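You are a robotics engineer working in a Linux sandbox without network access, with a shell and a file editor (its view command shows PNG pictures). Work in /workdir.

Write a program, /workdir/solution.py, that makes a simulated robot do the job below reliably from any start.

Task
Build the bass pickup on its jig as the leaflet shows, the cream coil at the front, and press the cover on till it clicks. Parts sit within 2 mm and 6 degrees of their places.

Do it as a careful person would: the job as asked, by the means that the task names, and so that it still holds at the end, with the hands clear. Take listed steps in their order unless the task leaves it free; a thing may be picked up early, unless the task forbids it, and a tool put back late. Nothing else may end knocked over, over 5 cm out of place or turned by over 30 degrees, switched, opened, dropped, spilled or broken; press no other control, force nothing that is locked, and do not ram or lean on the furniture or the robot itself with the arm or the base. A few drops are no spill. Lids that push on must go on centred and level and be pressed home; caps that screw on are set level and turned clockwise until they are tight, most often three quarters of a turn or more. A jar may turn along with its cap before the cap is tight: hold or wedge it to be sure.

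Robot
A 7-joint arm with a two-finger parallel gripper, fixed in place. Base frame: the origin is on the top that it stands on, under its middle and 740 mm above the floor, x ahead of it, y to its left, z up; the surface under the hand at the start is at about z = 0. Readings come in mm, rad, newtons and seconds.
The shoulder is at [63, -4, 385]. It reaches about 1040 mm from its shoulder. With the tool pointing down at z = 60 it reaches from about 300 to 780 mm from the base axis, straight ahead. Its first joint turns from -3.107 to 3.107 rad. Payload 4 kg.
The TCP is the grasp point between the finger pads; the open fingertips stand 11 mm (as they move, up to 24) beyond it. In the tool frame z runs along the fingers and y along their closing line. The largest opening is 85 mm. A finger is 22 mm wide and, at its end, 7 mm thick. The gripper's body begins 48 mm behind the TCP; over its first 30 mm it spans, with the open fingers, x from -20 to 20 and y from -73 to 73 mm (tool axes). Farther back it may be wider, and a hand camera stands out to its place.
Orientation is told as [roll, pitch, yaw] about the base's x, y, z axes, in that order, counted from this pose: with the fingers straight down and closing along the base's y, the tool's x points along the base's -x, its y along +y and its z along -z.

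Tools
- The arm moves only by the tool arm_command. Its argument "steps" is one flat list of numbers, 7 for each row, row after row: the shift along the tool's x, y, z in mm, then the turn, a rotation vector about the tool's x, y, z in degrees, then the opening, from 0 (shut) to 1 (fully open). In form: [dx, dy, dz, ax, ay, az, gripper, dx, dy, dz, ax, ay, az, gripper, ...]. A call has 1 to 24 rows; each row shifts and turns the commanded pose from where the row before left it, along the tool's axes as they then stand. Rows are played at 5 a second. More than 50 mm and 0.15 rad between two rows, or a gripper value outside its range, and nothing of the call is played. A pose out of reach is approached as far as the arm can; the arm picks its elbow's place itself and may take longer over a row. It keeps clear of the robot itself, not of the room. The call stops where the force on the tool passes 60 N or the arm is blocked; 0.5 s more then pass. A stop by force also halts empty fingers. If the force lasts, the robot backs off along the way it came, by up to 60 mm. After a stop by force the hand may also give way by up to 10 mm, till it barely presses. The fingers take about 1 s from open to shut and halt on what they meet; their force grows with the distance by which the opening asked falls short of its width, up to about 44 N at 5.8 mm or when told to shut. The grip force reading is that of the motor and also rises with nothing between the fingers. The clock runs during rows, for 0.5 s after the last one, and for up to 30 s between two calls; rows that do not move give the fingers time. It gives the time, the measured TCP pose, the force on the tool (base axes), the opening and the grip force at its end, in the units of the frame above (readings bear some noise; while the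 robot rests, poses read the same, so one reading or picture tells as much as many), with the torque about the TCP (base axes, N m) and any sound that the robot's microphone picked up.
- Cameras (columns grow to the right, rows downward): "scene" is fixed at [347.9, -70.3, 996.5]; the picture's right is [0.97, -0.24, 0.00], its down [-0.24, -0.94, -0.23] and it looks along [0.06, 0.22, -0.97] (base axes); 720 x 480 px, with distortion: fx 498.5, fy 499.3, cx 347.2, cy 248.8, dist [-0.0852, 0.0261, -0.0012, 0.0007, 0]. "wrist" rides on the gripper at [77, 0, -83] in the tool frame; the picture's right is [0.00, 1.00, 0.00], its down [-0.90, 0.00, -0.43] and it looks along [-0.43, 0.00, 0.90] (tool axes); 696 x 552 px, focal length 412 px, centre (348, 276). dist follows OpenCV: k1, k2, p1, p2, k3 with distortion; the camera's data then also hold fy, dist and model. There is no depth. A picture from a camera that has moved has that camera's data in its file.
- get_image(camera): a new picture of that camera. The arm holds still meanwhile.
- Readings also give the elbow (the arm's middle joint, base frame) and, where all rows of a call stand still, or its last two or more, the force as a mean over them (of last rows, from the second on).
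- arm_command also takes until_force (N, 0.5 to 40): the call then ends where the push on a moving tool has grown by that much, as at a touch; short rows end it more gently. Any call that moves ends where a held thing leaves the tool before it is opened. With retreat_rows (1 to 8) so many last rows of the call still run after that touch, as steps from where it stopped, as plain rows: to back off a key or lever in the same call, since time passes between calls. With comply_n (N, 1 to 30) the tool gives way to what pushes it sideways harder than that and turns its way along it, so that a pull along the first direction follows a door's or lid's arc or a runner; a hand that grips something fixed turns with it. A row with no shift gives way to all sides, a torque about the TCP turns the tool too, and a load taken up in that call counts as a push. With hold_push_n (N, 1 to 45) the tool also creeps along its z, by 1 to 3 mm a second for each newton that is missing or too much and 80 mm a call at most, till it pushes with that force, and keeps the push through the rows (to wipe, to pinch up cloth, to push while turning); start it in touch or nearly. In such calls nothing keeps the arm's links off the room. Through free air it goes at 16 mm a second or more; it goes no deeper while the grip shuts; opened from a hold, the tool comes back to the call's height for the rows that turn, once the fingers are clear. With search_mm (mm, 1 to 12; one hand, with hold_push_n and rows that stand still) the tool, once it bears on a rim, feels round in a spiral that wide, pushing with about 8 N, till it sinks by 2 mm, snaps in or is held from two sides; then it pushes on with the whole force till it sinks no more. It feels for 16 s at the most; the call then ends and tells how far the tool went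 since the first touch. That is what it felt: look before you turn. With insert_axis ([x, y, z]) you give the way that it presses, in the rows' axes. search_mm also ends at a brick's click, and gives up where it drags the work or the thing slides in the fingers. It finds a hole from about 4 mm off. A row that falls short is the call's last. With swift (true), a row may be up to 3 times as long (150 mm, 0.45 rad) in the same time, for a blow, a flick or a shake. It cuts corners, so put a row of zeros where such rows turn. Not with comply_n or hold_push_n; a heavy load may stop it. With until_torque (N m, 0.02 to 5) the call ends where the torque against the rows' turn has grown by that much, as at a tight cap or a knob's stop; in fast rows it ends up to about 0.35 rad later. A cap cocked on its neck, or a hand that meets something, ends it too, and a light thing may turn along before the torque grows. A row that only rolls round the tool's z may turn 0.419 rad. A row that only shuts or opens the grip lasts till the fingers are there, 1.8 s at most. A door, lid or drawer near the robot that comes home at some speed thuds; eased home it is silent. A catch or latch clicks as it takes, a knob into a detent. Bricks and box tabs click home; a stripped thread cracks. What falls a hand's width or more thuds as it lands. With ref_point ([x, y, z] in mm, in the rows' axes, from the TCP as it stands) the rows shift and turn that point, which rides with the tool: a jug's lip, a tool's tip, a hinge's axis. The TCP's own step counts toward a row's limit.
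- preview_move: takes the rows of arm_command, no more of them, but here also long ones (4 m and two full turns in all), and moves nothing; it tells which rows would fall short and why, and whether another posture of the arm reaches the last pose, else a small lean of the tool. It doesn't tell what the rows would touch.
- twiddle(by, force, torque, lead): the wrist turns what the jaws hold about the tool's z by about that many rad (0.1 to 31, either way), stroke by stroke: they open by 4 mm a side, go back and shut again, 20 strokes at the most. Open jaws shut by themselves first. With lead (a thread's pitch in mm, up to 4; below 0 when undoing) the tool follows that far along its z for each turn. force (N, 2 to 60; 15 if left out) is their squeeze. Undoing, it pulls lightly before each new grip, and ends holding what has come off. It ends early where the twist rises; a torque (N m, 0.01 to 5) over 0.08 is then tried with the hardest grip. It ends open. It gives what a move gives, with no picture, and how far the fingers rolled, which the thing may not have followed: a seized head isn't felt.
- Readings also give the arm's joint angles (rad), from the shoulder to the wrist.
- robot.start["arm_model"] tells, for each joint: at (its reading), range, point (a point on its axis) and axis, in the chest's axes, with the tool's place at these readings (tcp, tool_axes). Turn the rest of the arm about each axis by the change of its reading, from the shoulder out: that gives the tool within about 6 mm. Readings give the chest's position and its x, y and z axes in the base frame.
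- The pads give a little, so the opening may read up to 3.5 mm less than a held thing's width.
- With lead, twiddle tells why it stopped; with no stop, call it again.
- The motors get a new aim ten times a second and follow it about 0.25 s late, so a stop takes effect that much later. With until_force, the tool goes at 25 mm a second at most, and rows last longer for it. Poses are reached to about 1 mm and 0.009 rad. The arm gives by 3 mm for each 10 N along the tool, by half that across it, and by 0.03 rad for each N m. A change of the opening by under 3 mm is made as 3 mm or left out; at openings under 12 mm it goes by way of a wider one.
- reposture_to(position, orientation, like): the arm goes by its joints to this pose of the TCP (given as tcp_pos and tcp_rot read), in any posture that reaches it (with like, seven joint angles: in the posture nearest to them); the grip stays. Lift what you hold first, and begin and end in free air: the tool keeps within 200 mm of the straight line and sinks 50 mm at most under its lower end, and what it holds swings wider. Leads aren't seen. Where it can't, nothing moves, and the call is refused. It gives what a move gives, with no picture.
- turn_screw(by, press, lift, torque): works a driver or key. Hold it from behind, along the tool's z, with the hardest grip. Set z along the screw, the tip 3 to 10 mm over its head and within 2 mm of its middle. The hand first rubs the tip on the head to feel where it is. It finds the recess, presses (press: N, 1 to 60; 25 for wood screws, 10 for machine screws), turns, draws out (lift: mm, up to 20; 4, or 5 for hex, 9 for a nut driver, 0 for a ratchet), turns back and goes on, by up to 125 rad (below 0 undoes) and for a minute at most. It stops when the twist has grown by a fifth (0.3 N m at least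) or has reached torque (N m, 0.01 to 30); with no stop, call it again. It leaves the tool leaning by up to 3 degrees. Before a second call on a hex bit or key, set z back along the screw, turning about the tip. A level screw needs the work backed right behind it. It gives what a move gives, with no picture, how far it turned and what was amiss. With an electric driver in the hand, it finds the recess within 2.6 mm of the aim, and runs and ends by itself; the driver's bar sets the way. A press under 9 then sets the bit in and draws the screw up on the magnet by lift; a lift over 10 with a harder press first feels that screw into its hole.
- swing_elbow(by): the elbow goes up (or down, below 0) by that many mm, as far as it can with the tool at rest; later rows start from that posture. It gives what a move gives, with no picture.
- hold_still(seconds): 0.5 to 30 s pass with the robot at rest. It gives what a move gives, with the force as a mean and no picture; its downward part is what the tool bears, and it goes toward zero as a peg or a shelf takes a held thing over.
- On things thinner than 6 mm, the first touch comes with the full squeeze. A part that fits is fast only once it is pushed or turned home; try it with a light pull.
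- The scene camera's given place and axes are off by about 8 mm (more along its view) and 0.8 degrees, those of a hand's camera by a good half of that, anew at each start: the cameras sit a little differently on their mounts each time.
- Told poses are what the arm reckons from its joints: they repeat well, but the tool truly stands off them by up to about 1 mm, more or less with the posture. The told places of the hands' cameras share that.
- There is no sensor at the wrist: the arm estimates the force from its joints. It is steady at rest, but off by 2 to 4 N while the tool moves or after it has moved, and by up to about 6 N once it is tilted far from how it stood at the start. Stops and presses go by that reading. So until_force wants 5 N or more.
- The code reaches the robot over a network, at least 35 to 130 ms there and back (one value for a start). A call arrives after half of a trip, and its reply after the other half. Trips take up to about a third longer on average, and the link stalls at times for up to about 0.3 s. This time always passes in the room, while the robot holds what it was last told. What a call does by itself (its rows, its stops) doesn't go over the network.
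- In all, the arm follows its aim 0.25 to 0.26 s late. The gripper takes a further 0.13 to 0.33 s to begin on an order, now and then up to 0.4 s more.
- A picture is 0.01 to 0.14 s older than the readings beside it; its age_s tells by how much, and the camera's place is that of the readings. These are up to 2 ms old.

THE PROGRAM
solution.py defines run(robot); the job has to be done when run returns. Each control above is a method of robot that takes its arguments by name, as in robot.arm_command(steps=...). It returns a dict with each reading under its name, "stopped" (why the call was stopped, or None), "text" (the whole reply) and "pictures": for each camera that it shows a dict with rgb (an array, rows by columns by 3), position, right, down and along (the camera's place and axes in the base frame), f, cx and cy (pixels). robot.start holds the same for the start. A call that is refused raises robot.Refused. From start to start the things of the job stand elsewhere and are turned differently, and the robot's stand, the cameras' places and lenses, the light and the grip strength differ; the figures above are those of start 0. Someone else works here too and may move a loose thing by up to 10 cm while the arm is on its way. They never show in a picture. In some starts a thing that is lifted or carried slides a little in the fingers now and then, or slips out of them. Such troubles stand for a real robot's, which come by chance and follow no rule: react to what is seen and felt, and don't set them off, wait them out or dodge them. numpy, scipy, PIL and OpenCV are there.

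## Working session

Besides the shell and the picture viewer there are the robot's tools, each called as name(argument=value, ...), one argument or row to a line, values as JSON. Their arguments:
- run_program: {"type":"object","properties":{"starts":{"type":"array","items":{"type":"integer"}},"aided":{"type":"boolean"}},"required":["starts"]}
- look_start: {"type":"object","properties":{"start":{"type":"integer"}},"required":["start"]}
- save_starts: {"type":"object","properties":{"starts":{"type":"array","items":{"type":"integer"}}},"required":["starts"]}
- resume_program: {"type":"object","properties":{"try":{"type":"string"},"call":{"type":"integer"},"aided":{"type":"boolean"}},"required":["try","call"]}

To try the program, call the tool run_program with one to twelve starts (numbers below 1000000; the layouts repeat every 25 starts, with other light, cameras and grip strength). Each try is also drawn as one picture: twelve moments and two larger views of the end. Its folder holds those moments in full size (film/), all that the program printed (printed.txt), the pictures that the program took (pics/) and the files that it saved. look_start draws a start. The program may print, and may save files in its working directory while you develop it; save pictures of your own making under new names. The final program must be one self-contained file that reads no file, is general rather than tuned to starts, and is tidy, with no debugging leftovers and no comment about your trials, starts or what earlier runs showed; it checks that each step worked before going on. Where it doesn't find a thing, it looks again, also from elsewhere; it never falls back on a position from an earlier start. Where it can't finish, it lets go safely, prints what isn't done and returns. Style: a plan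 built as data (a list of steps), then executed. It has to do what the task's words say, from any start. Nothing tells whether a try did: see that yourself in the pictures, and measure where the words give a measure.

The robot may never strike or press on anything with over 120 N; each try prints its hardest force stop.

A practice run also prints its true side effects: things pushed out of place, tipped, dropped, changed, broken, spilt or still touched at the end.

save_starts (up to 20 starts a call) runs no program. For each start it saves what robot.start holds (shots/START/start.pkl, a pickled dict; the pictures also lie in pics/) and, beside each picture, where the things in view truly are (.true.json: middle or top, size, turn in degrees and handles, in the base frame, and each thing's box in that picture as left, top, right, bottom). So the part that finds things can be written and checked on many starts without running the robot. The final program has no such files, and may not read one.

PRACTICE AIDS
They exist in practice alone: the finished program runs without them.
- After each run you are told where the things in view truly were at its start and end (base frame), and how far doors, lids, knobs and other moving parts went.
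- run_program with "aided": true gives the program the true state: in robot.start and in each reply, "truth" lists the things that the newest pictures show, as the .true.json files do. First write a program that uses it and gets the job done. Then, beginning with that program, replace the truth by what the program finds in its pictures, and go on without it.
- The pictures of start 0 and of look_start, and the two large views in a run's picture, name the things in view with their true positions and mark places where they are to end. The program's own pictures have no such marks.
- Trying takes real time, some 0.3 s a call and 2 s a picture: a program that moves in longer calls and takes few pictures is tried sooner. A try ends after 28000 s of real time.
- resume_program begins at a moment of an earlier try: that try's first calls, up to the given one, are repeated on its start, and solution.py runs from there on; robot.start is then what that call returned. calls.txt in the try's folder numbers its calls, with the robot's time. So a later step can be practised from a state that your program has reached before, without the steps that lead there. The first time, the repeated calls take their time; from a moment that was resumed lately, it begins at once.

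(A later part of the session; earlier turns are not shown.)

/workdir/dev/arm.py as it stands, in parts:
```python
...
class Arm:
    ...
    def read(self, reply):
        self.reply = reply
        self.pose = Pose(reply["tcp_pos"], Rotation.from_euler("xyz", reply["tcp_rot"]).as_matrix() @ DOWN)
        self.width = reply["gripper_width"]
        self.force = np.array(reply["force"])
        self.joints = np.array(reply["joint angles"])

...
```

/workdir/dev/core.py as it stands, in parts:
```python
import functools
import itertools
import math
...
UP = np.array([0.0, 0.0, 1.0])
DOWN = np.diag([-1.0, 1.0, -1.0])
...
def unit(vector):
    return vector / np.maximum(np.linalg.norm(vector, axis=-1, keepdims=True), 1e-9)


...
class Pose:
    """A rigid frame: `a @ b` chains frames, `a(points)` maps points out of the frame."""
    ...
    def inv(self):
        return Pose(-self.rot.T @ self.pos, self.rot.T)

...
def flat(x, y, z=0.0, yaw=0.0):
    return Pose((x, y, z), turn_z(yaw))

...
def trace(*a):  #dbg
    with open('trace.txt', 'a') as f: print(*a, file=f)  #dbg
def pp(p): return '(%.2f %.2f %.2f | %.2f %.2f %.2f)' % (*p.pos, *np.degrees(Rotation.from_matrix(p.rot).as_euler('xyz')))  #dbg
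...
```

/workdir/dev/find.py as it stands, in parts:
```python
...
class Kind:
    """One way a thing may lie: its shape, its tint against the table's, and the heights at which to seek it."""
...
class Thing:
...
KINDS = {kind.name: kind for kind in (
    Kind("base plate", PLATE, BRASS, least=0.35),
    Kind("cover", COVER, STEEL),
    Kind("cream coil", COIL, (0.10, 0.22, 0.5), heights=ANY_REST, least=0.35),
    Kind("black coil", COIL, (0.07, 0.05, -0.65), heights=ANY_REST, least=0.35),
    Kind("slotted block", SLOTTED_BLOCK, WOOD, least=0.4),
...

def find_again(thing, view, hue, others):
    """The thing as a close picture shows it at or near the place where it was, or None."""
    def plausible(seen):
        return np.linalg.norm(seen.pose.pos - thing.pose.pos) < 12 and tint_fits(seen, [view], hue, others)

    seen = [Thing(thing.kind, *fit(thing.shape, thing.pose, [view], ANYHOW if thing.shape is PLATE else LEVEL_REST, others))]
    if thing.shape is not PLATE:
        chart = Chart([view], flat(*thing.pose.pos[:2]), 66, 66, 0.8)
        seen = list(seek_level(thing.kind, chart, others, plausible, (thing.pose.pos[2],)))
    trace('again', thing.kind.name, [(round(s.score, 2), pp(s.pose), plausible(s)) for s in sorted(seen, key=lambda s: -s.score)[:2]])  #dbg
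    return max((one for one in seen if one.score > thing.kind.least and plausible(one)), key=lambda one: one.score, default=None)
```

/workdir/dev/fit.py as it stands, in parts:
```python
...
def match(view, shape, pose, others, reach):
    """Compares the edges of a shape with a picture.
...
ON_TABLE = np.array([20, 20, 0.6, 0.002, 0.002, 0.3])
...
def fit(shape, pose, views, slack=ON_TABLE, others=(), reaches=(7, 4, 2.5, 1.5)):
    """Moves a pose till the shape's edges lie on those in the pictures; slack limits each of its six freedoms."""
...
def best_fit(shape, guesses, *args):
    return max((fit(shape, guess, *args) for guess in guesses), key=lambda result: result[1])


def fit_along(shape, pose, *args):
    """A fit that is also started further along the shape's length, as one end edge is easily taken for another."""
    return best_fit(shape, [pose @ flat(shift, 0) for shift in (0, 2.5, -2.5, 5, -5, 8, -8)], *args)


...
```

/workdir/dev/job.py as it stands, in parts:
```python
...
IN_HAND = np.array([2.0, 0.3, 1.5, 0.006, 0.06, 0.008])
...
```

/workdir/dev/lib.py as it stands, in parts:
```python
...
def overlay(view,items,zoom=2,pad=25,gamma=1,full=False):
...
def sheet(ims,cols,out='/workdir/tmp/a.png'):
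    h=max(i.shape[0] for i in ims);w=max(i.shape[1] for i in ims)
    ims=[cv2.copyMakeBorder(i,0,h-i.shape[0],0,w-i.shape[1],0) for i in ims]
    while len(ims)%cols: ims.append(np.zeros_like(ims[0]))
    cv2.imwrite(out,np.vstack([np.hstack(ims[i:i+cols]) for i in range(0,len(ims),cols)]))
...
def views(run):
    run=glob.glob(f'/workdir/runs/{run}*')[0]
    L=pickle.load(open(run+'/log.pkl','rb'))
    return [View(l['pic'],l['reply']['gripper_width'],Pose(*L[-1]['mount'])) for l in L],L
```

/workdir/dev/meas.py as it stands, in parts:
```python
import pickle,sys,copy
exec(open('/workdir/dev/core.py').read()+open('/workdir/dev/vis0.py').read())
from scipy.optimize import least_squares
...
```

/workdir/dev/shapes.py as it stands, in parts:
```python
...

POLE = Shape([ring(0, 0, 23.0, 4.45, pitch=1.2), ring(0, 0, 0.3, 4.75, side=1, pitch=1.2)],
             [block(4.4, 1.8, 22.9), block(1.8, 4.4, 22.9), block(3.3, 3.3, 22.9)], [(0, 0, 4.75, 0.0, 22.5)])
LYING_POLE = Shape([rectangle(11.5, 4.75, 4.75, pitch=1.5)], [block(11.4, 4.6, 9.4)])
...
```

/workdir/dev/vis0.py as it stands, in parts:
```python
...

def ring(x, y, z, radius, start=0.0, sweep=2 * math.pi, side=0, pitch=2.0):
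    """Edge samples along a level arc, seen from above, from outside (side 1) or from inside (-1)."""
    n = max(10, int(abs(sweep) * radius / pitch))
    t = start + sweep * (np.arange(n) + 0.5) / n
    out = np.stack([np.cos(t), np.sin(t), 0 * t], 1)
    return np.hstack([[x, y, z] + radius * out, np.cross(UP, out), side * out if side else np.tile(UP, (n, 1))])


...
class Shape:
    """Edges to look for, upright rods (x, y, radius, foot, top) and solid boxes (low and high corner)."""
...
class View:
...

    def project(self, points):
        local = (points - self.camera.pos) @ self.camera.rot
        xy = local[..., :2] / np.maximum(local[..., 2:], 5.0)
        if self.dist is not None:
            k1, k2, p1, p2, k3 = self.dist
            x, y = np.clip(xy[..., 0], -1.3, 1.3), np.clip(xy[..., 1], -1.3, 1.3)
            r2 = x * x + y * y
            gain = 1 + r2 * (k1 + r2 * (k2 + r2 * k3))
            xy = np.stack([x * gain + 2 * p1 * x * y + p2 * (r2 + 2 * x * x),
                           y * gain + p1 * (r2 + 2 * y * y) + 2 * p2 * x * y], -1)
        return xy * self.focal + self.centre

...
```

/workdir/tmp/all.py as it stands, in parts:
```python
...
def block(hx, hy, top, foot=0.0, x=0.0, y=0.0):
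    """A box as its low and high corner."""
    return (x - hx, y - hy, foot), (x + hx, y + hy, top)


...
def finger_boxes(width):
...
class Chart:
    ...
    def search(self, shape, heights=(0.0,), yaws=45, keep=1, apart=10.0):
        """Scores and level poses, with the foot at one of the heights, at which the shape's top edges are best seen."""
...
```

run_program(
  starts=[7],
  aided=true,
)

```text
start 7: the program ran to its end; ended at 644 s after 335 calls; force stops 0; side effects: none; picture: runs/012_start7/film.png
truly, at the start (base frame, mm): pickup base plate middle [481.0, 100.0, 10.0], turned -145.0 degrees; maple spacer middle [148.0, 286.0, 14.0], turned 0.0 degrees; cream coil middle [484.0, 394.0, 6.0], turned 0.0 degrees; maple spacer middle [148.0, 354.0, 14.0], turned 0.0 degrees; black coil middle [393.0, 343.0, 6.0], turned -111.0 degrees; pole piece middle [378.0, 156.0, 12.0], turned 157.0 degrees; pole piece middle [324.0, 293.0, 12.0], turned -98.0 degrees; pole piece middle [275.0, 381.0, 12.0], turned -31.0 degrees; pole piece middle [203.0, 387.0, 12.0], turned 54.0 degrees; pole piece middle [259.0, 328.0, 12.0], turned -103.0 degrees; pole piece middle [310.0, 393.0, 12.0], turned -63.0 degrees; pickup cover middle [512.0, 309.0, 12.0], turned 10.0 degrees; plate block middle [495.0, 180.0, 8.0], turned 0.0 degrees; leaflet middle [369.0, 549.0, 133.0], turned -5.0 degrees
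truly, at the end (base frame, mm): pickup base plate middle [320.0, 230.0, 36.0], turned 180.0 degrees; ceramic bar middle [319.0, 229.0, 34.0], turned 0.0 degrees; maple spacer middle [319.0, 208.0, 34.0], turned 0.0 degrees; cream coil middle [319.0, 218.0, 45.0], turned 0.0 degrees; maple spacer middle [319.0, 251.0, 34.0], turned 0.0 degrees; black coil middle [319.0, 241.0, 44.0], turned 179.0 degrees; pole piece middle [310.0, 218.0, 41.0], turned 124.0 degrees; pole piece middle [291.0, 218.0, 41.0], turned 169.0 degrees; pole piece middle [310.0, 241.0, 41.0], turned -171.0 degrees; pole piece middle [348.0, 218.0, 41.0], turned -100.0 degrees; pole piece middle [356.0, 245.0, 61.0], turned 148.0 degrees; pole piece middle [330.0, 235.0, 55.0], turned -74.0 degrees; pole piece middle [329.0, 218.0, 41.0], turned -169.0 degrees; pole piece middle [291.0, 242.0, 41.0], turned -125.0 degrees; pickup cover middle [454.0, 344.0, 12.0], turned 11.0 degrees; leaflet middle [369.0, 549.0, 133.0], turned -5.0 degrees
```

```bash
cd /workdir; grep -v '  pic\|stock\|^again\|^take\|  at\|shut' runs/012_start7/trace.txt | cut -c1-330 | awk '/STEP pole piece into hole 3 of the cream/{exit} 1'
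```

```text
jig (320.98 230.59 0.20 | 0.11 -0.05 -0.01) 0.8734514392721479 mount (-4.48 0.72 1.41 | -0.16 0.34 0.11) leaflet (44.82 222.78 -0.67 | -0.11 0.04 -4.57) 0.0023635235 0.027180288
STEP base plate onto the jig's pins
  held (1.51 0.00 -0.68 | 0.01 0.12 -0.04) 0.71
  base (-0.02 0.04 -0.05 | 0.01 0.02 0.01) 0.82
  ckpt 50
  start [-0.29  0.51 11.84] [ 0.8  1.3 -1.8]
  search [-0.59 -1.89  1.34] [-10.7   2.7   9.1]
  still [-0.59 -1.89  1.34] [-10.6   2.5   9.3]
  ease [-0.59 -1.79  1.54] [-9.4  2.7  2. ]
  seated (0.16 0.20 0.15 | -0.19 0.33 -0.32) 0.67
STEP ceramic bar into the middle channel
  held (-0.49 0.03 0.24 | -0.03 0.12 -0.05) 0.54
  base (-0.20 -0.08 0.23 | 0.05 -0.00 -0.05) 0.70
  ckpt 70
  start [0.27 0.44 4.9 ] [-0.2  2.7  0.5]
   ! 73 155.6 stopped in row 3: it sank and bears again, or is held from two sides; the commanded pose is now the measured one [] {}
  search [-1.03 -2.36 -1.7 ] [-2.2  2.8  0. ]
  still [-1.03 -2.36 -1.7 ] [-2.4  2.8 -0.2]
  seated (0.53 -0.65 -0.04 | 0.09 -0.67 0.35) 0.85
STEP spacer into the front channel
  held (-0.91 0.12 0.46 | -0.03 -0.17 0.54) 0.73
  base (0.01 -0.39 0.07 | 0.02 0.00 0.24) 0.59
  ckpt 89
  start [ 0.15 -0.45  4.99] [-1.9  1.8 -0.3]
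   ! 92 189.9 stopped in row 3: it sank and bears again, or is held from two sides; the commanded pose is now the measured one [] {}
  search [-2.75 -1.05 -1.01] [-0.7  1.4  0. ]
  still [-2.75 -1.05 -1.01] [ 0.   1.4 -0.1]
  seated (-1.43 -0.41 -0.79 | 0.11 -0.02 0.03) 0.73
STEP spacer into the back channel
  held (-1.62 0.24 -0.33 | -0.06 0.39 0.39) 0.59
  base (-0.60 -0.62 0.37 | -0.01 -0.02 0.31) 0.67
  ckpt 108
  start [-0.61  0.14  5.2 ] [-0.2  0.9  0.4]
   ! 111 225.4 stopped in row 3: it sank and bears again, or is held from two sides; the commanded pose is now the measured one [] {}
  search [-2.41 -0.96 -1.8 ] [-0.4  2.6 -0.3]
  still [-2.41 -0.96 -1.8 ] [-0.3  3.  -0.5]
  seated (-1.54 -0.93 -0.66 | 0.20 0.08 0.43) 0.87
STEP cream coil onto the front posts
  held (-0.96 0.41 -0.27 | -0.09 0.00 0.37) 0.82
  base (-0.53 -0.26 0.17 | 0.03 0.00 0.11) 0.75
  ckpt 127
  start [0.43 0.05 7.96] [-0.6  1.4 -0.6]
   ! 130 260.1 stopped in row 3: it sank and bears again, or is held from two sides; the commanded pose is now the measured one [] {}
  search [-0.07 -1.95 -0.24] [-0.9  1.8  1.4]
  still [-0.07 -2.05 -0.24] [-0.9  2.4  0.7]
  seated (0.72 -0.85 0.36 | 0.19 -0.28 0.32) 0.92
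STEP black coil onto the back posts
  held (-0.94 0.55 -0.34 | -0.14 0.12 -0.02) 0.81
  base (0.12 -0.23 -0.03 | 0.00 -0.01 0.06) 0.56
  ckpt 146
  start [-0.02 -0.29  7.71] [-0.7  1.5  0.2]
  search [-0.32 -1.39  3.11] [-3.4  2.7  5.1]
  still [-0.32 -1.29  3.11] [-3.5  2.8  5. ]
  ease [-0.32 -1.49  3.21] [-2.6  3.8  0.9]
  seated (0.15 -0.80 -0.15 | 0.23 -0.06 0.25) 0.79
STEP pole piece into hole 1 of the cream coil
  held (-0.04 -0.10 1.16 | -0.02 0.07 -0.00) 0.56
  base (-0.24 0.00 -0.08 | 0.00 0.00 -0.08) 0.90
  ckpt 166
  start [ 0.01  0.23 22.63] [-1.6  0.6  1.3]
   ! 169 342.9 stopped in row 3: it sank and bears again, or is held from two sides; the commanded pose is now the measured one [] {}
  search [-2.49  1.53  9.73] [ 0.  -0.2  1.3]
  still [-2.49  1.53  9.73] [ 0.7 -0.3  1.3]
  seated (-1.91 0.75 -0.33 | -0.41 0.29 -0.00) 0.51
STEP pole piece into hole 2 of the cream coil
  held (-2.26 0.01 -0.05 | 0.01 0.77 0.00) 0.40
  base (-0.12 0.17 0.14 | -0.00 0.00 -0.03) 0.30
  ckpt 185
  start [ 0.09  0.6  23.39] [-0.3  2.2  0.8]
   ! 188 373.6 stopped in row 3: it sank and bears again, or is held from two sides; the commanded pose is now the measured one [] {}
  search [-2.71  0.6   6.99] [-0.5  1.3  1.8]
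  still [-2.71  0.6   6.99] [-0.9  1.1  1.5]
  seated (-0.38 0.60 0.17 | -0.31 -0.16 0.00) 0.52
```

```bash
cd /workdir; grep -v '  pic\|stock\|  at\|ckpt\|still' runs/012_start7/trace.txt | sed 's/np.float64//g; s/np.True_//g; s/; the commanded pose is now the measured one//' | cut -c1-170 | awk '/STEP pole piece into hole 1 of the black/{f=1} f'
```

```text
STEP pole piece into hole 1 of the black coil
again pole piece [((0.77), '(311.13 393.32 -1.05 | 0.00 0.00 -0.00)', )]
take pole piece tool (311.13 393.32 36.44 | -0.00 -0.00 -120.00) held (0.00 0.00 37.49 | 180.00 0.00 60.00) 9.5 22 True [  1.   466.66  36.44   0.     0.    -3.1 ]
  shut [1.27 0.08 0.06] [-1.2  1.7  1.6] 9.4 39.0
  held (0.83 -0.10 1.53 | 0.05 0.00 0.00) 0.36
  base (-0.65 0.70 0.25 | -0.00 0.00 0.25) 0.59
  start [-0.05  0.12 23.64] [-0.4  1.5  0.8]
   ! 246 491.0 stopped in row 3: it sank and bears again, or is held from two sides [] {}
  search [ 1.95 -1.98  8.94] [ 0.5  1.4 -0.1]
  seated (0.14 -0.03 -0.09 | 0.02 0.09 0.00) 0.47
STEP pole piece into hole 2 of the black coil
again pole piece [((0.78), '(185.85 112.34 0.97 | -0.00 -0.00 0.00)', )]
take pole piece tool (187.97 114.12 40.56 | 0.00 -16.00 -140.00) held (8.25 -0.00 38.82 | -169.56 12.19 41.12) 9.5 22 True [  0.73 171.46  40.56   0.01   0.28  -3.17]
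  shut [-0.47  0.48 -0.16] [0.2 2.1 0.4] 9.8 39.2
  held (-1.84 -0.08 0.92 | 0.01 0.76 0.00) 0.54
  base (0.21 -0.30 0.12 | 0.00 -0.00 -0.15) 0.85
  start [ 0.    0.38 22.73] [-1.1  1.7  1.8]
   ! 265 525.9 stopped in row 3: it sank and bears again, or is held from two sides [] {}
  search [-1.5   2.48  8.53] [ 0.  -1.7  1.7]
  seated (-0.54 0.58 0.42 | -0.30 -0.25 0.00) 0.40
STEP pole piece into hole 3 of the black coil
again pole piece [((0.74), '(204.12 387.36 -0.96 | -0.00 -0.00 0.00)', ), ((0.38), '(209.19 397.89 -0.89 | -0.00 -0.00 0.00)', )]
take pole piece tool (204.12 387.36 36.52 | 0.00 -0.00 -110.00) held (0.00 0.00 37.49 | -180.00 0.00 70.00) 9.5 22 True [  1.21 413.31  36.52  -0.     0.    -3.13]
  shut [ 0.18 -0.26 -0.22] [0.6 1.5 1. ] 9.4 38.4
  held (-8.33 0.00 -0.01 | -0.00 -0.34 0.00) 0.39
  base (-0.50 0.38 0.08 | -0.00 -0.00 0.02) 0.26
  start [ 0.76 -0.42 23.39] [-0.7  0.9  0.4]
  search [ 4.56  0.48 19.89] [-2.3  4.7  7.5]
  ease [ 4.06 -0.42 19.89] [1.1 2.6 2.8]
  seated (0.53 0.28 -0.23 | -0.18 0.28 -0.00) 0.47
STEP pole piece into hole 4 of the black coil
again pole piece [((0.7), '(202.00 -5.41 0.75 | -0.00 0.00 -0.00)', ), ((0.25), '(211.26 -5.09 1.23 | -0.00 -0.00 0.00)', )]
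take pole piece tool (206.27 -5.41 40.64 | 0.00 -24.00 180.00) held (12.32 -0.00 38.18 | 180.00 24.00 -0.00) 9.5 22 False [ -0.04 146.37  40.64  -0.02   0.42  -3.1 ]
  shut [ 0.33 -0.39  0.36] [0.1 1.8 2. ] 9.4 39.3
  held (-4.08 -0.05 -0.56 | -0.00 0.20 0.00) 0.23
aside (460.95 30.57 0.20 | 0.00 0.00 4.36)
  down [-0.49 -0.18 -0.23] [-0.4  3.1  3.1]
again pole piece [((0.8), '(463.49 30.07 -0.36 | -0.00 0.00 0.00)', )]
take pole piece tool (463.49 30.07 37.13 | 0.00 -0.00 -180.00) held (0.00 0.00 37.49 | 180.00 0.00 -0.00) 9.5 22 True [  0.07 404.61  37.13  -0.     0.    -3.22]
  shut [-0.09  0.03  0.47] [0.6 1.2 1.6] 9.4 38.3
  held (-1.98 0.09 -0.28 | 0.00 -0.75 -0.00) 0.57
  base (-0.02 0.64 -0.02 | -0.00 -0.00 0.01) 0.74
  start [ 6.13  2.83 27.46] [ 7.   3.2 18.5]
   ! 319 626.0 stopped in row 3: it sank and bears again, or is held from two sides [] {}
  search [ 6.23  2.23 20.16] [-1.5  0.2  1.4]
  seated (-0.29 0.10 0.17 | -0.07 -0.12 0.00) 0.41
STEP cover on till it clicks
again cover []
Traceback (most recent call last):
  File "solution.py", line 1251, in run
    builder.do_step(step)
    ~~~~~~~~~~~~~~~^^^^^^
  File "solution.py", line 1223, in do_step
    self.pick(thing)
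    ~~~~~~~~~^^^^^^^
  File "solution.py", line 1108, in pick
    self.confirm(thing)
    ~~~~~~~~~~~~^^^^^^^
  File "solution.py", line 1117, in confirm
    raise Setback(f"the {thing.kind.name} is not where it was")
<run_path>.Setback: the cover is not where it was
```

View /workdir/runs/012_start7/film.png

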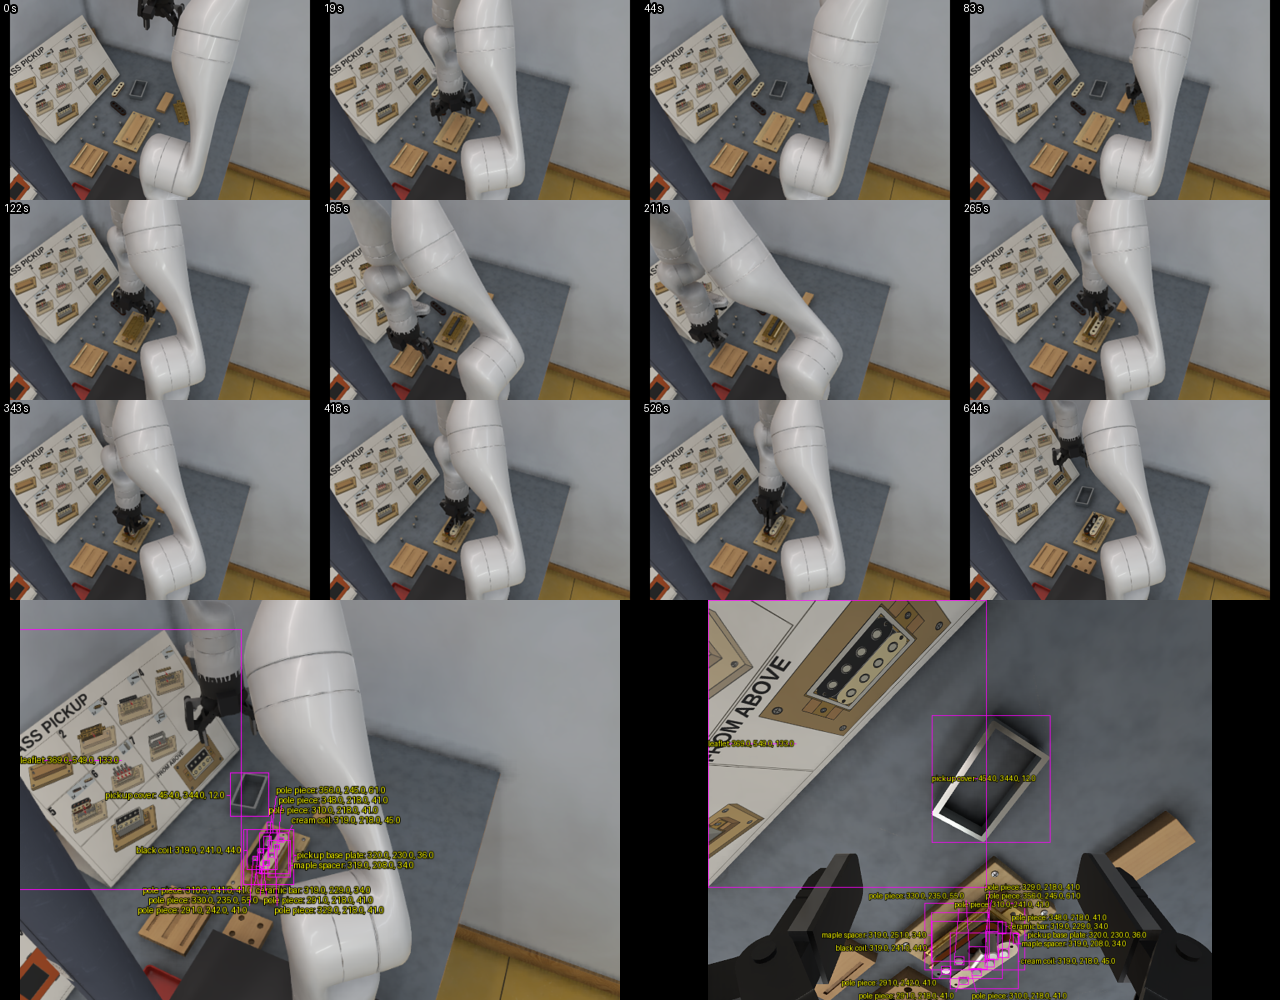

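```bash
cd /workdir; cat > tmp/v1.py <<'E'
exec(open('/workdir/dev/lib.py').read())
ims=[]
for run in ('012','011'):
  V,L=views(run)
  idx=[i for i,l in enumerate(L) if 9<l['reply']['gripper_width']<10 and i>35]
  print(idx)
  for i in idx[:9 if run=='012' else 3]:
    im=V[i].rgb[240:450,290:410,::-1]
    ims.append(cv2.resize((255*(im/255.)**.7).astype(np.uint8),None,fx=2,fy=2,interpolation=cv2.INTER_CUBIC))
sheet(ims,6)
E
python tmp/v1.py
```

```text
[38, 41, 44, 47, 50, 53, 56, 59, 61]
[38, 41, 44, 47, 50, 53, 56, 59, 61]
```

View /workdir/tmp/a.png

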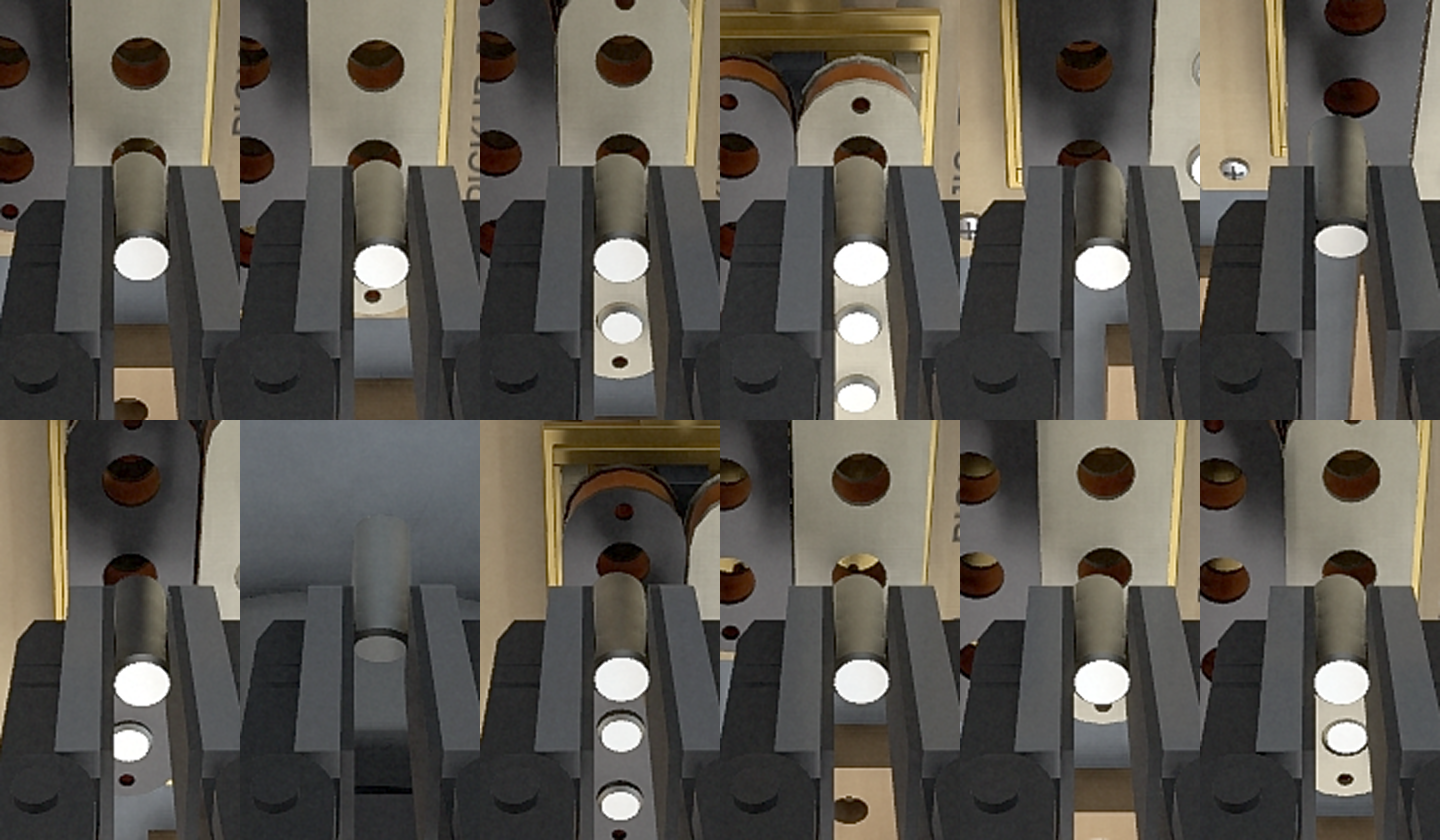

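```bash
cd /workdir; python - <<'E'
s=open('dev/vis0.py').read()
s=s.replace('''    def project(self, points):''','''    def unmasked(self):
        view = copy.copy(self)
        view.clear = np.pad(np.ones_like(self.clear[4:-4, 4:-4]), 4)
        return view

    def project(self, points):''')
open('dev/vis0.py','w').write(s)
s=open('dev/core.py').read()
s=s.replace("import functools\n","import copy\nimport functools\n",1)
open('dev/core.py','w').write(s)
s=open('dev/find.py').read()
s=s.replace('''def find_again(''','''IN_HAND = np.array([2.0, 0.3, 1.2, 0.006, 0.05, 0.008])


def find_in_hand(thing, view, width):
    """Where a picture shows the held thing, in the tool's frame, and how well."""
    fingers = Thing(Kind("fingers", Shape([np.zeros((0, 9))], finger_boxes(width + 0.4)), None), view.tool)
    pose, score = fit_along(thing.shape, view.tool @ thing.pose, [view.unmasked()], IN_HAND, [fingers])
    return view.tool.inv() @ pose, score


def find_again(''')
open('dev/find.py','w').write(s)
E
sed -i '/^IN_HAND/d' dev/job.py
cat > tmp/v1.py <<'E'
exec(open('/workdir/dev/lib.py').read())
import re
ims=[]
for run in ('012','011'):
  V,L=views(run)
  txt=open(glob.glob(f'runs/{run}*')[0]+'/trace.txt').read().split('\n')
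  for l in txt:
    if l.startswith('take'):
        name=l[5:l.index(' tool')]; h=[float(x) for x in re.search(r'held \((.*?)\)',l).group(1).replace('|','').split()]
        held=Pose(h[:3],Rotation.from_euler('xyz',h[3:],degrees=True).as_matrix())
        if name=='pole piece': held=held@flat(0,0,0,-(held.inv()@Pose(rot=DOWN)).yaw*-1)
    if l.startswith('  pic'): i=int(l.split()[1])
    if l.startswith('  held') and (run=='012' or name!='pole piece'):
        t=time.time();p,s=find_in_hand(Thing(KINDS[name],held),V[i],L[i]['reply']['gripper_width'])
        print(run,i,name,pp(held.inv()@p),'%.2f'%s,'%.2fs'%(time.time()-t))
        if name=='pole piece': ims.append(overlay(V[i],[(POLE,V[i].tool@p)],4,12,.7))
sheet(ims,9)
E
python tmp/v1.py
```

```text
012 20 base plate (2.33 -0.10 -1.03 | 0.01 0.27 0.04) 0.70 0.18s
012 23 bar (0.13 0.03 0.19 | -0.02 -0.15 0.01) 0.55 0.04s
012 26 spacer (-1.10 0.09 0.25 | -0.03 -0.71 0.01) 0.71 0.04s
012 29 spacer (-1.86 0.12 0.25 | -0.04 0.46 -0.03) 0.69 0.03s
012 32 cream coil (-1.17 0.07 0.26 | -0.01 0.01 0.15) 0.78 0.05s
012 35 black coil (-1.23 0.04 0.18 | -0.03 0.88 0.00) 0.76 0.05s
012 38 pole piece (-1.70 0.01 0.36 | 0.07 3.11 0.00) 0.38 0.04s
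012 41 pole piece (2.98 -0.08 -0.04 | 0.03 0.02 -0.00) 0.38 0.03s
012 44 pole piece (1.71 -0.06 -0.21 | 0.06 0.70 0.00) 0.40 0.03s
012 47 pole piece (-1.94 0.29 0.41 | -0.08 0.32 -0.00) 0.39 0.03s
012 50 pole piece (2.83 -0.13 -0.06 | 0.05 0.65 0.00) 0.38 0.04s
012 53 pole piece (3.53 -0.22 -0.69 | 0.03 -0.27 -0.00) 0.39 0.04s
012 56 pole piece (1.75 -0.06 0.25 | 0.06 -1.72 -0.00) 0.40 0.04s
012 59 pole piece (3.63 0.26 -0.75 | -0.03 -1.17 0.00) 0.42 0.03s
012 61 pole piece (1.52 -0.09 -0.30 | 0.06 0.77 0.00) 0.40 0.03s
011 20 base plate (0.91 0.05 -0.64 | -0.06 0.15 -0.10) 0.71 0.17s
011 23 bar (-5.22 0.06 -0.25 | -0.00 -0.57 -0.25) 0.55 0.04s
011 26 spacer (-0.07 0.02 -0.34 | -0.01 -0.83 -0.04) 0.61 0.03s
011 29 spacer (-0.70 -0.01 0.03 | 0.00 -0.48 -0.05) 0.72 0.03s
011 32 cream coil (-1.73 0.01 -0.27 | -0.02 0.01 -0.03) 0.77 0.05s
011 35 black coil (-1.19 -0.02 -0.73 | 0.02 0.70 -0.09) 0.74 0.05s
011 64 cover (-0.95 -0.07 -1.24 | -0.17 -0.11 -0.20) 0.80 0.06s
```

View /workdir/tmp/a.png

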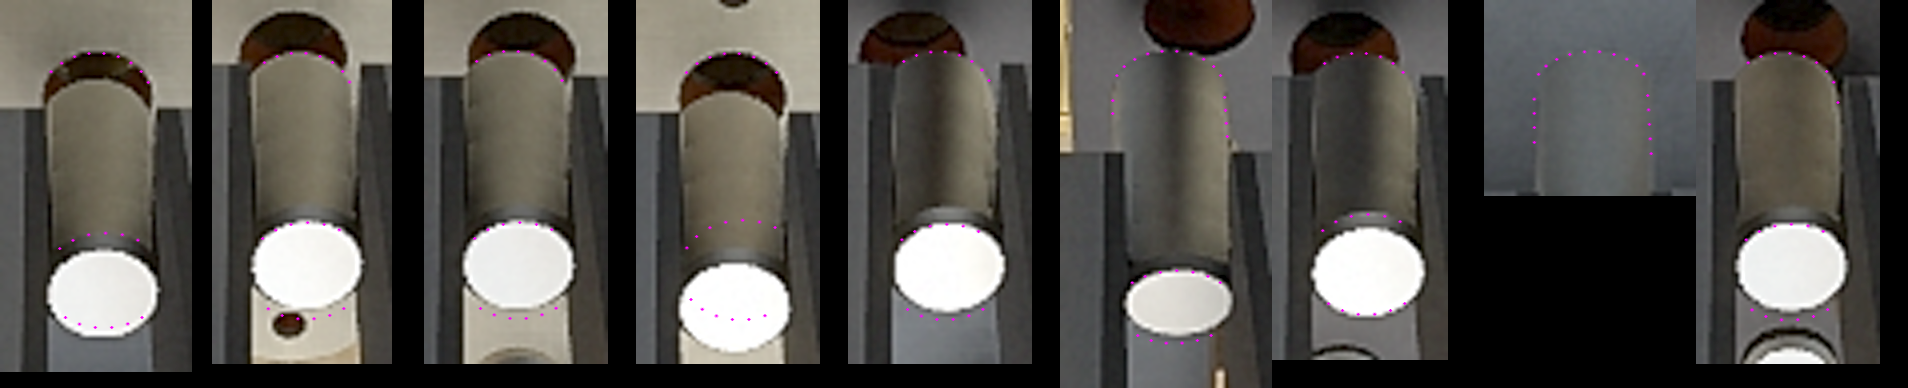

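```bash
cd /workdir; cat > tmp/v1.py <<'E'
exec(open('/workdir/dev/lib.py').read())
V,L=views('012')
ims=[]
for i in (37,40,43,46,49,52,55,60):
    v=V[i]; t=min([t for t in L[i]['truth'] if 'pole' in t['name']],key=lambda t:np.linalg.norm(np.subtract(t['centre'][:2],v.tool((0,0,90))[:2])))
    p=flat(*t['centre'][:2],0)
    p=best_fit(POLE,[p@flat(a,b) for a in(-1,1) for b in (-1,1)],[v],ON_TABLE)[0]
    out=[]
    for r in (3.9,4.1,4.3,4.5,4.75):
        sh=Shape([ring(0,0,23,r,pitch=.8)],POLE.boxes*(.5,.5,1))
        q,s=fit(sh,flat(*p.pos[:2],0),[v],np.array([5,5,.01,.001,.001,.001]),(),(2.5,1.5,1))
        m=match(v,sh,q,(),1.5); rad_px=np.mean(m[1]*np.sign(np.sum(m[0][:,:2]*sh.edges[:,:2],1)))*np.linalg.norm(v.camera.inv()(q((0,0,23))))/412
        out.append('%.2f(%.2f)'%(r+rad_px,s))
    print(i,t['size'],out)
    uv=v.project(p((0,0,12))).astype(int)
    ims.append(cv2.resize((255*(v.rgb[uv[1]-35:uv[1]+35,uv[0]-18:uv[0]+18,::-1]/255.)**.6).astype(np.uint8),None,fx=6,fy=6,interpolation=cv2.INTER_CUBIC))
sheet(ims,8)
E
python tmp/v1.py
```

```text
37 [10.0, 10.0, 23.0] ['4.08(0.68)', '4.14(0.66)', '4.49(0.53)', '4.54(0.70)', '4.61(0.70)']
40 [10.0, 10.0, 23.0] ['3.89(0.85)', '3.90(0.60)', '4.24(0.57)', '4.25(0.57)', '4.71(0.46)']
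43 [10.0, 10.0, 23.0] ['3.88(0.85)', '3.88(0.57)', '4.13(0.50)', '4.30(0.51)', '4.62(0.44)']
46 [10.0, 10.0, 23.0] ['3.86(0.84)', '3.86(0.52)', '4.21(0.56)', '4.21(0.54)', '4.65(0.51)']
49 [10.0, 10.0, 23.0] ['3.87(0.85)', '3.87(0.54)', '4.18(0.57)', '4.25(0.52)', '4.72(0.48)']
52 [10.0, 10.0, 23.0] ['4.09(0.43)', '4.39(0.49)', '4.44(0.60)', '4.47(0.66)', '4.56(0.61)']
55 [10.0, 10.0, 23.0] ['3.90(0.85)', '3.91(0.60)', '4.33(0.57)', '4.33(0.61)', '4.60(0.44)']
60 [10.0, 10.0, 23.0] ['3.90(0.85)', '3.90(0.60)', '3.90(0.40)', '4.34(0.53)', '4.54(0.51)']
```

View /workdir/tmp/a.png

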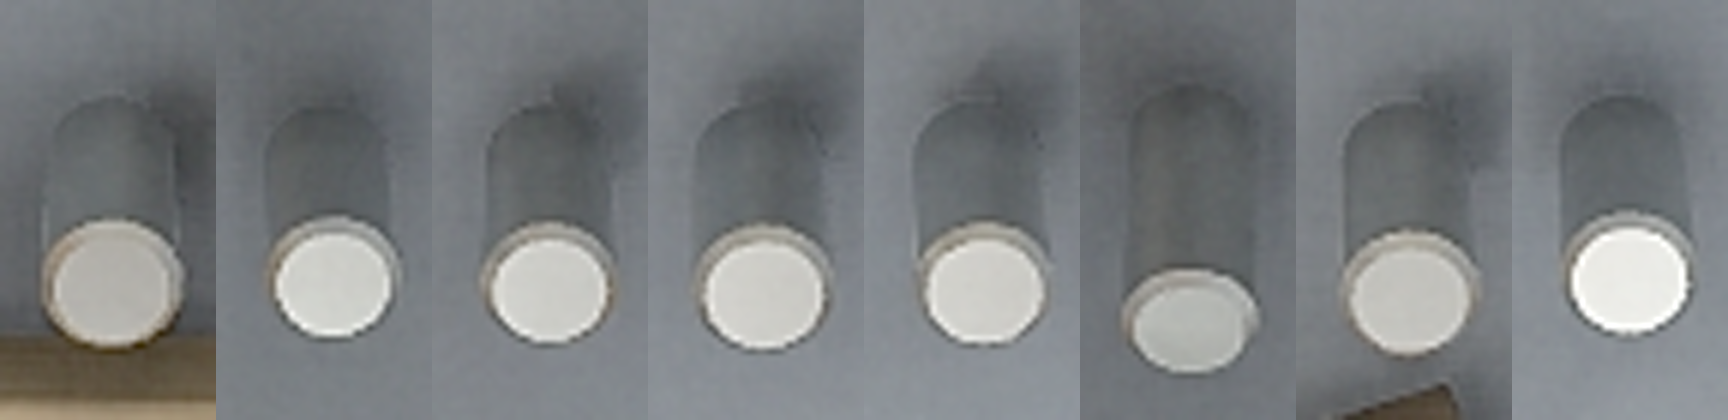

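```bash
cd /workdir; python - <<'E'
s=open('dev/vis0.py').read()
s=s.replace('''side=0, pitch=2.0):
    """Edge samples along a level arc, seen from above, from outside (side 1) or from inside (-1)."""''','''side=0, pitch=2.0):
    """Edge samples along a level arc, seen from above (side 0), from outside (side 1) or from in between."""''')
s=s.replace("side * out if side else np.tile(UP, (n, 1))])","unit(side * out + (1 - side) * UP)])")
open('dev/vis0.py','w').write(s)
s=open('dev/shapes.py').read()
s=s.replace("POLE = Shape([ring(0, 0, 23.0, 4.45, pitch=1.2), ring(0, 0, 0.3, 4.75, side=1, pitch=1.2)],","POLE = Shape([ring(0, 0, 23.0, 3.9, pitch=1.0), ring(0, 0, 22.15, 4.75, side=0.5), ring(0, 0, 0.85, 4.75, side=1, pitch=1.2)],")
s=s.replace("[block(4.4, 1.8, 22.9), block(1.8, 4.4, 22.9), block(3.3, 3.3, 22.9)], [(0, 0, 4.75, 0.0, 22.5)])","[block(4.3, 1.8, 22.1), block(1.8, 4.3, 22.1), block(3.3, 3.3, 22.1), block(2.7, 2.7, 22.9)],\n             [(0, 0, 4.75, 0.8, 22.2)])")
open('dev/shapes.py','w').write(s)
E
grep -n 'ring(.*side\|oval(.*, 1)\|oval(.*-1' dev/shapes.py | cut -c1-80
cat > tmp/v1.py <<'E'
exec(open('/workdir/dev/lib.py').read())
import re
ims=[]
for run in ('012','011'):
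  V,L=views(run)
  txt=open(glob.glob(f'runs/{run}*')[0]+'/trace.txt').read().split('\n')
  for l in txt:
    if l.startswith('take'):
        name=l[5:l.index(' tool')]; h=[float(x) for x in re.search(r'held \((.*?)\)',l).group(1).replace('|','').split()]
        held=Pose(h[:3],Rotation.from_euler('xyz',h[3:],degrees=True).as_matrix())
        if name=='pole piece': held=held@flat(0,0,0,(held.inv()@Pose(rot=DOWN)).yaw)
    if l.startswith('  pic'): i=int(l.split()[1])
    if l.startswith('  held') and name=='pole piece':
        t=time.time();p,s=find_in_hand(Thing(KINDS[name],held),V[i],L[i]['reply']['gripper_width'])
        print(run,i,pp(held.inv()@p),'%.2f'%s, (held.inv().rot[:,0]))
        if run=='012': ims.append(overlay(V[i].unmasked(),[(POLE,V[i].tool@p)],4,12,.7))
sheet(ims,9)
E
python tmp/v1.py; cat tmp/d2.py
```

```text
38:POLE = Shape([ring(0, 0, 23.0, 3.9, pitch=1.0), ring(0, 0, 22.15, 4.75, side=
012 38 (1.00 -0.06 -0.09 | 0.08 0.11 0.00) 0.57 [-1.  0.  0.]
012 41 (2.48 -0.05 0.19 | 0.04 -0.69 -0.00) 0.55 [-1. -0.  0.]
012 44 (1.30 -0.09 -0.04 | 0.03 -0.03 0.00) 0.58 [-1. -0.  0.]
012 47 (1.74 -0.08 0.07 | 0.06 0.07 -0.00) 0.54 [-1. -0.  0.]
012 50 (2.03 -0.03 0.69 | -0.07 -0.08 0.00) 0.54 [-1. -0.  0.]
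012 53 (2.50 -0.08 -0.35 | -0.07 -0.34 0.00) 0.55 [-0.96 -0.   -0.28]
012 56 (1.07 -0.05 0.73 | -0.01 0.65 0.00) 0.54 [-1.  0. -0.]
012 59 (3.46 0.13 -1.25 | 0.03 -0.47 -0.00) 0.46 [-0.91  0.   -0.41]
012 61 (1.12 -0.08 -0.09 | -0.04 -0.00 0.00) 0.59 [-1. -0.  0.]
011 38 (1.43 -0.01 0.01 | 0.01 -0.23 -0.00) 0.56 [-1.  0.  0.]
011 41 (1.43 0.01 -0.05 | -0.05 0.16 -0.00) 0.55 [-1. -0.  0.]
011 44 (1.32 0.00 0.08 | 0.02 0.29 -0.00) 0.55 [-1. -0.  0.]
011 47 (1.32 -0.03 0.54 | 0.02 0.40 0.00) 0.55 [-1. -0.  0.]
011 50 (1.75 -0.06 0.24 | 0.07 -0.33 -0.00) 0.58 [-1. -0.  0.]
011 53 (1.78 -0.05 0.03 | -0.16 -0.08 0.00) 0.56 [-0.96 -0.   -0.28]
011 56 (1.32 -0.05 0.79 | 0.08 0.24 -0.00) 0.58 [-1.  0. -0.]
011 59 (3.86 -0.11 -0.97 | 0.08 -0.56 0.00) 0.45 [-0.91  0.   -0.41]
011 61 (1.37 -0.04 -0.02 | 0.07 -0.19 -0.00) 0.59 [-1. -0.  0.]
exec(open('/workdir/dev/lib.py').read())
DEBUG=1
for run in sys.argv[1:]:
    jig,V,L,T=survey(run); sv=V[8:]
    t=time.time(); J=flat(*jig.pos[:2],0,jig.yaw)
    ch=Chart(sv,J@flat(0,-30),400,270,1.5)
    hue=np.median(np.vstack([tint_of(v.image[::6,::6][v.clear[::6,::6]>0]) for v in V[:2]+sv[6:9]]),0)[:2]
    G=jig(np.mgrid[-250:300:10,-150:170:10,0:1].reshape(3,-1).T)
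    hue=np.median(tint_of(sample(V[0].image,V[0].project(G[V[0].shows(G)])[None]))[0],0)[:2]
    sc,lf=Chart(V[:2],J@flat(30,215),200,70,1.5).search(LEAFLET_FOOT,yaws=120)[0]
    lf=flat(*lf.pos[:2],0,J.yaw+wrap(lf.yaw-J.yaw,math.pi))
    tl=[u for u in T if u['name']=='leaflet'][0]
    print(run,hue,'leaflet %.2f'%sc,lf.inv()(tl['centre']),wrap(tl['yaw']-math.degrees(lf.yaw),180))
    F=find_things(ch,hue,[Thing(Kind('jig',JIG,WOOD),jig)],lambda p:lf.inv()(p)[1]<-3 and J.inv()(p)[0]>-340)
    used=set(); out=[]
    for f in F:
        c=f.pose((0,0,f.shape.boxes[:,1,2].max()/2))
        k=min(range(len(T)),key=lambda k:np.linalg.norm(c-T[k]['centre'])); d=np.linalg.norm(c-T[k]['centre'])
        if f.kind.name=='tray': continue
        if d<4: used.add(k); out.append('%s %.2f'%(f.kind.name[:7],f.score)+(' tilt %.0f'%math.degrees(f.pose.tilt) if f.shape is PLATE else ''))
        else: print('   FALSE',f.kind.name,'%.2f'%f.score,pp(J.inv()@f.pose),T[k]['name'],round(d))
    print('  ',', '.join(o for o in out if 'pole pi' not in o),[o for o in out if 'pole pi' in o][-1])
    print('   missed',[(u['name'],J.inv()(u['centre']).round().tolist()) for k,u in enumerate(T) if k not in used and u['name'] not in('leaflet','thumb screw')],round(time.time()-t))
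```

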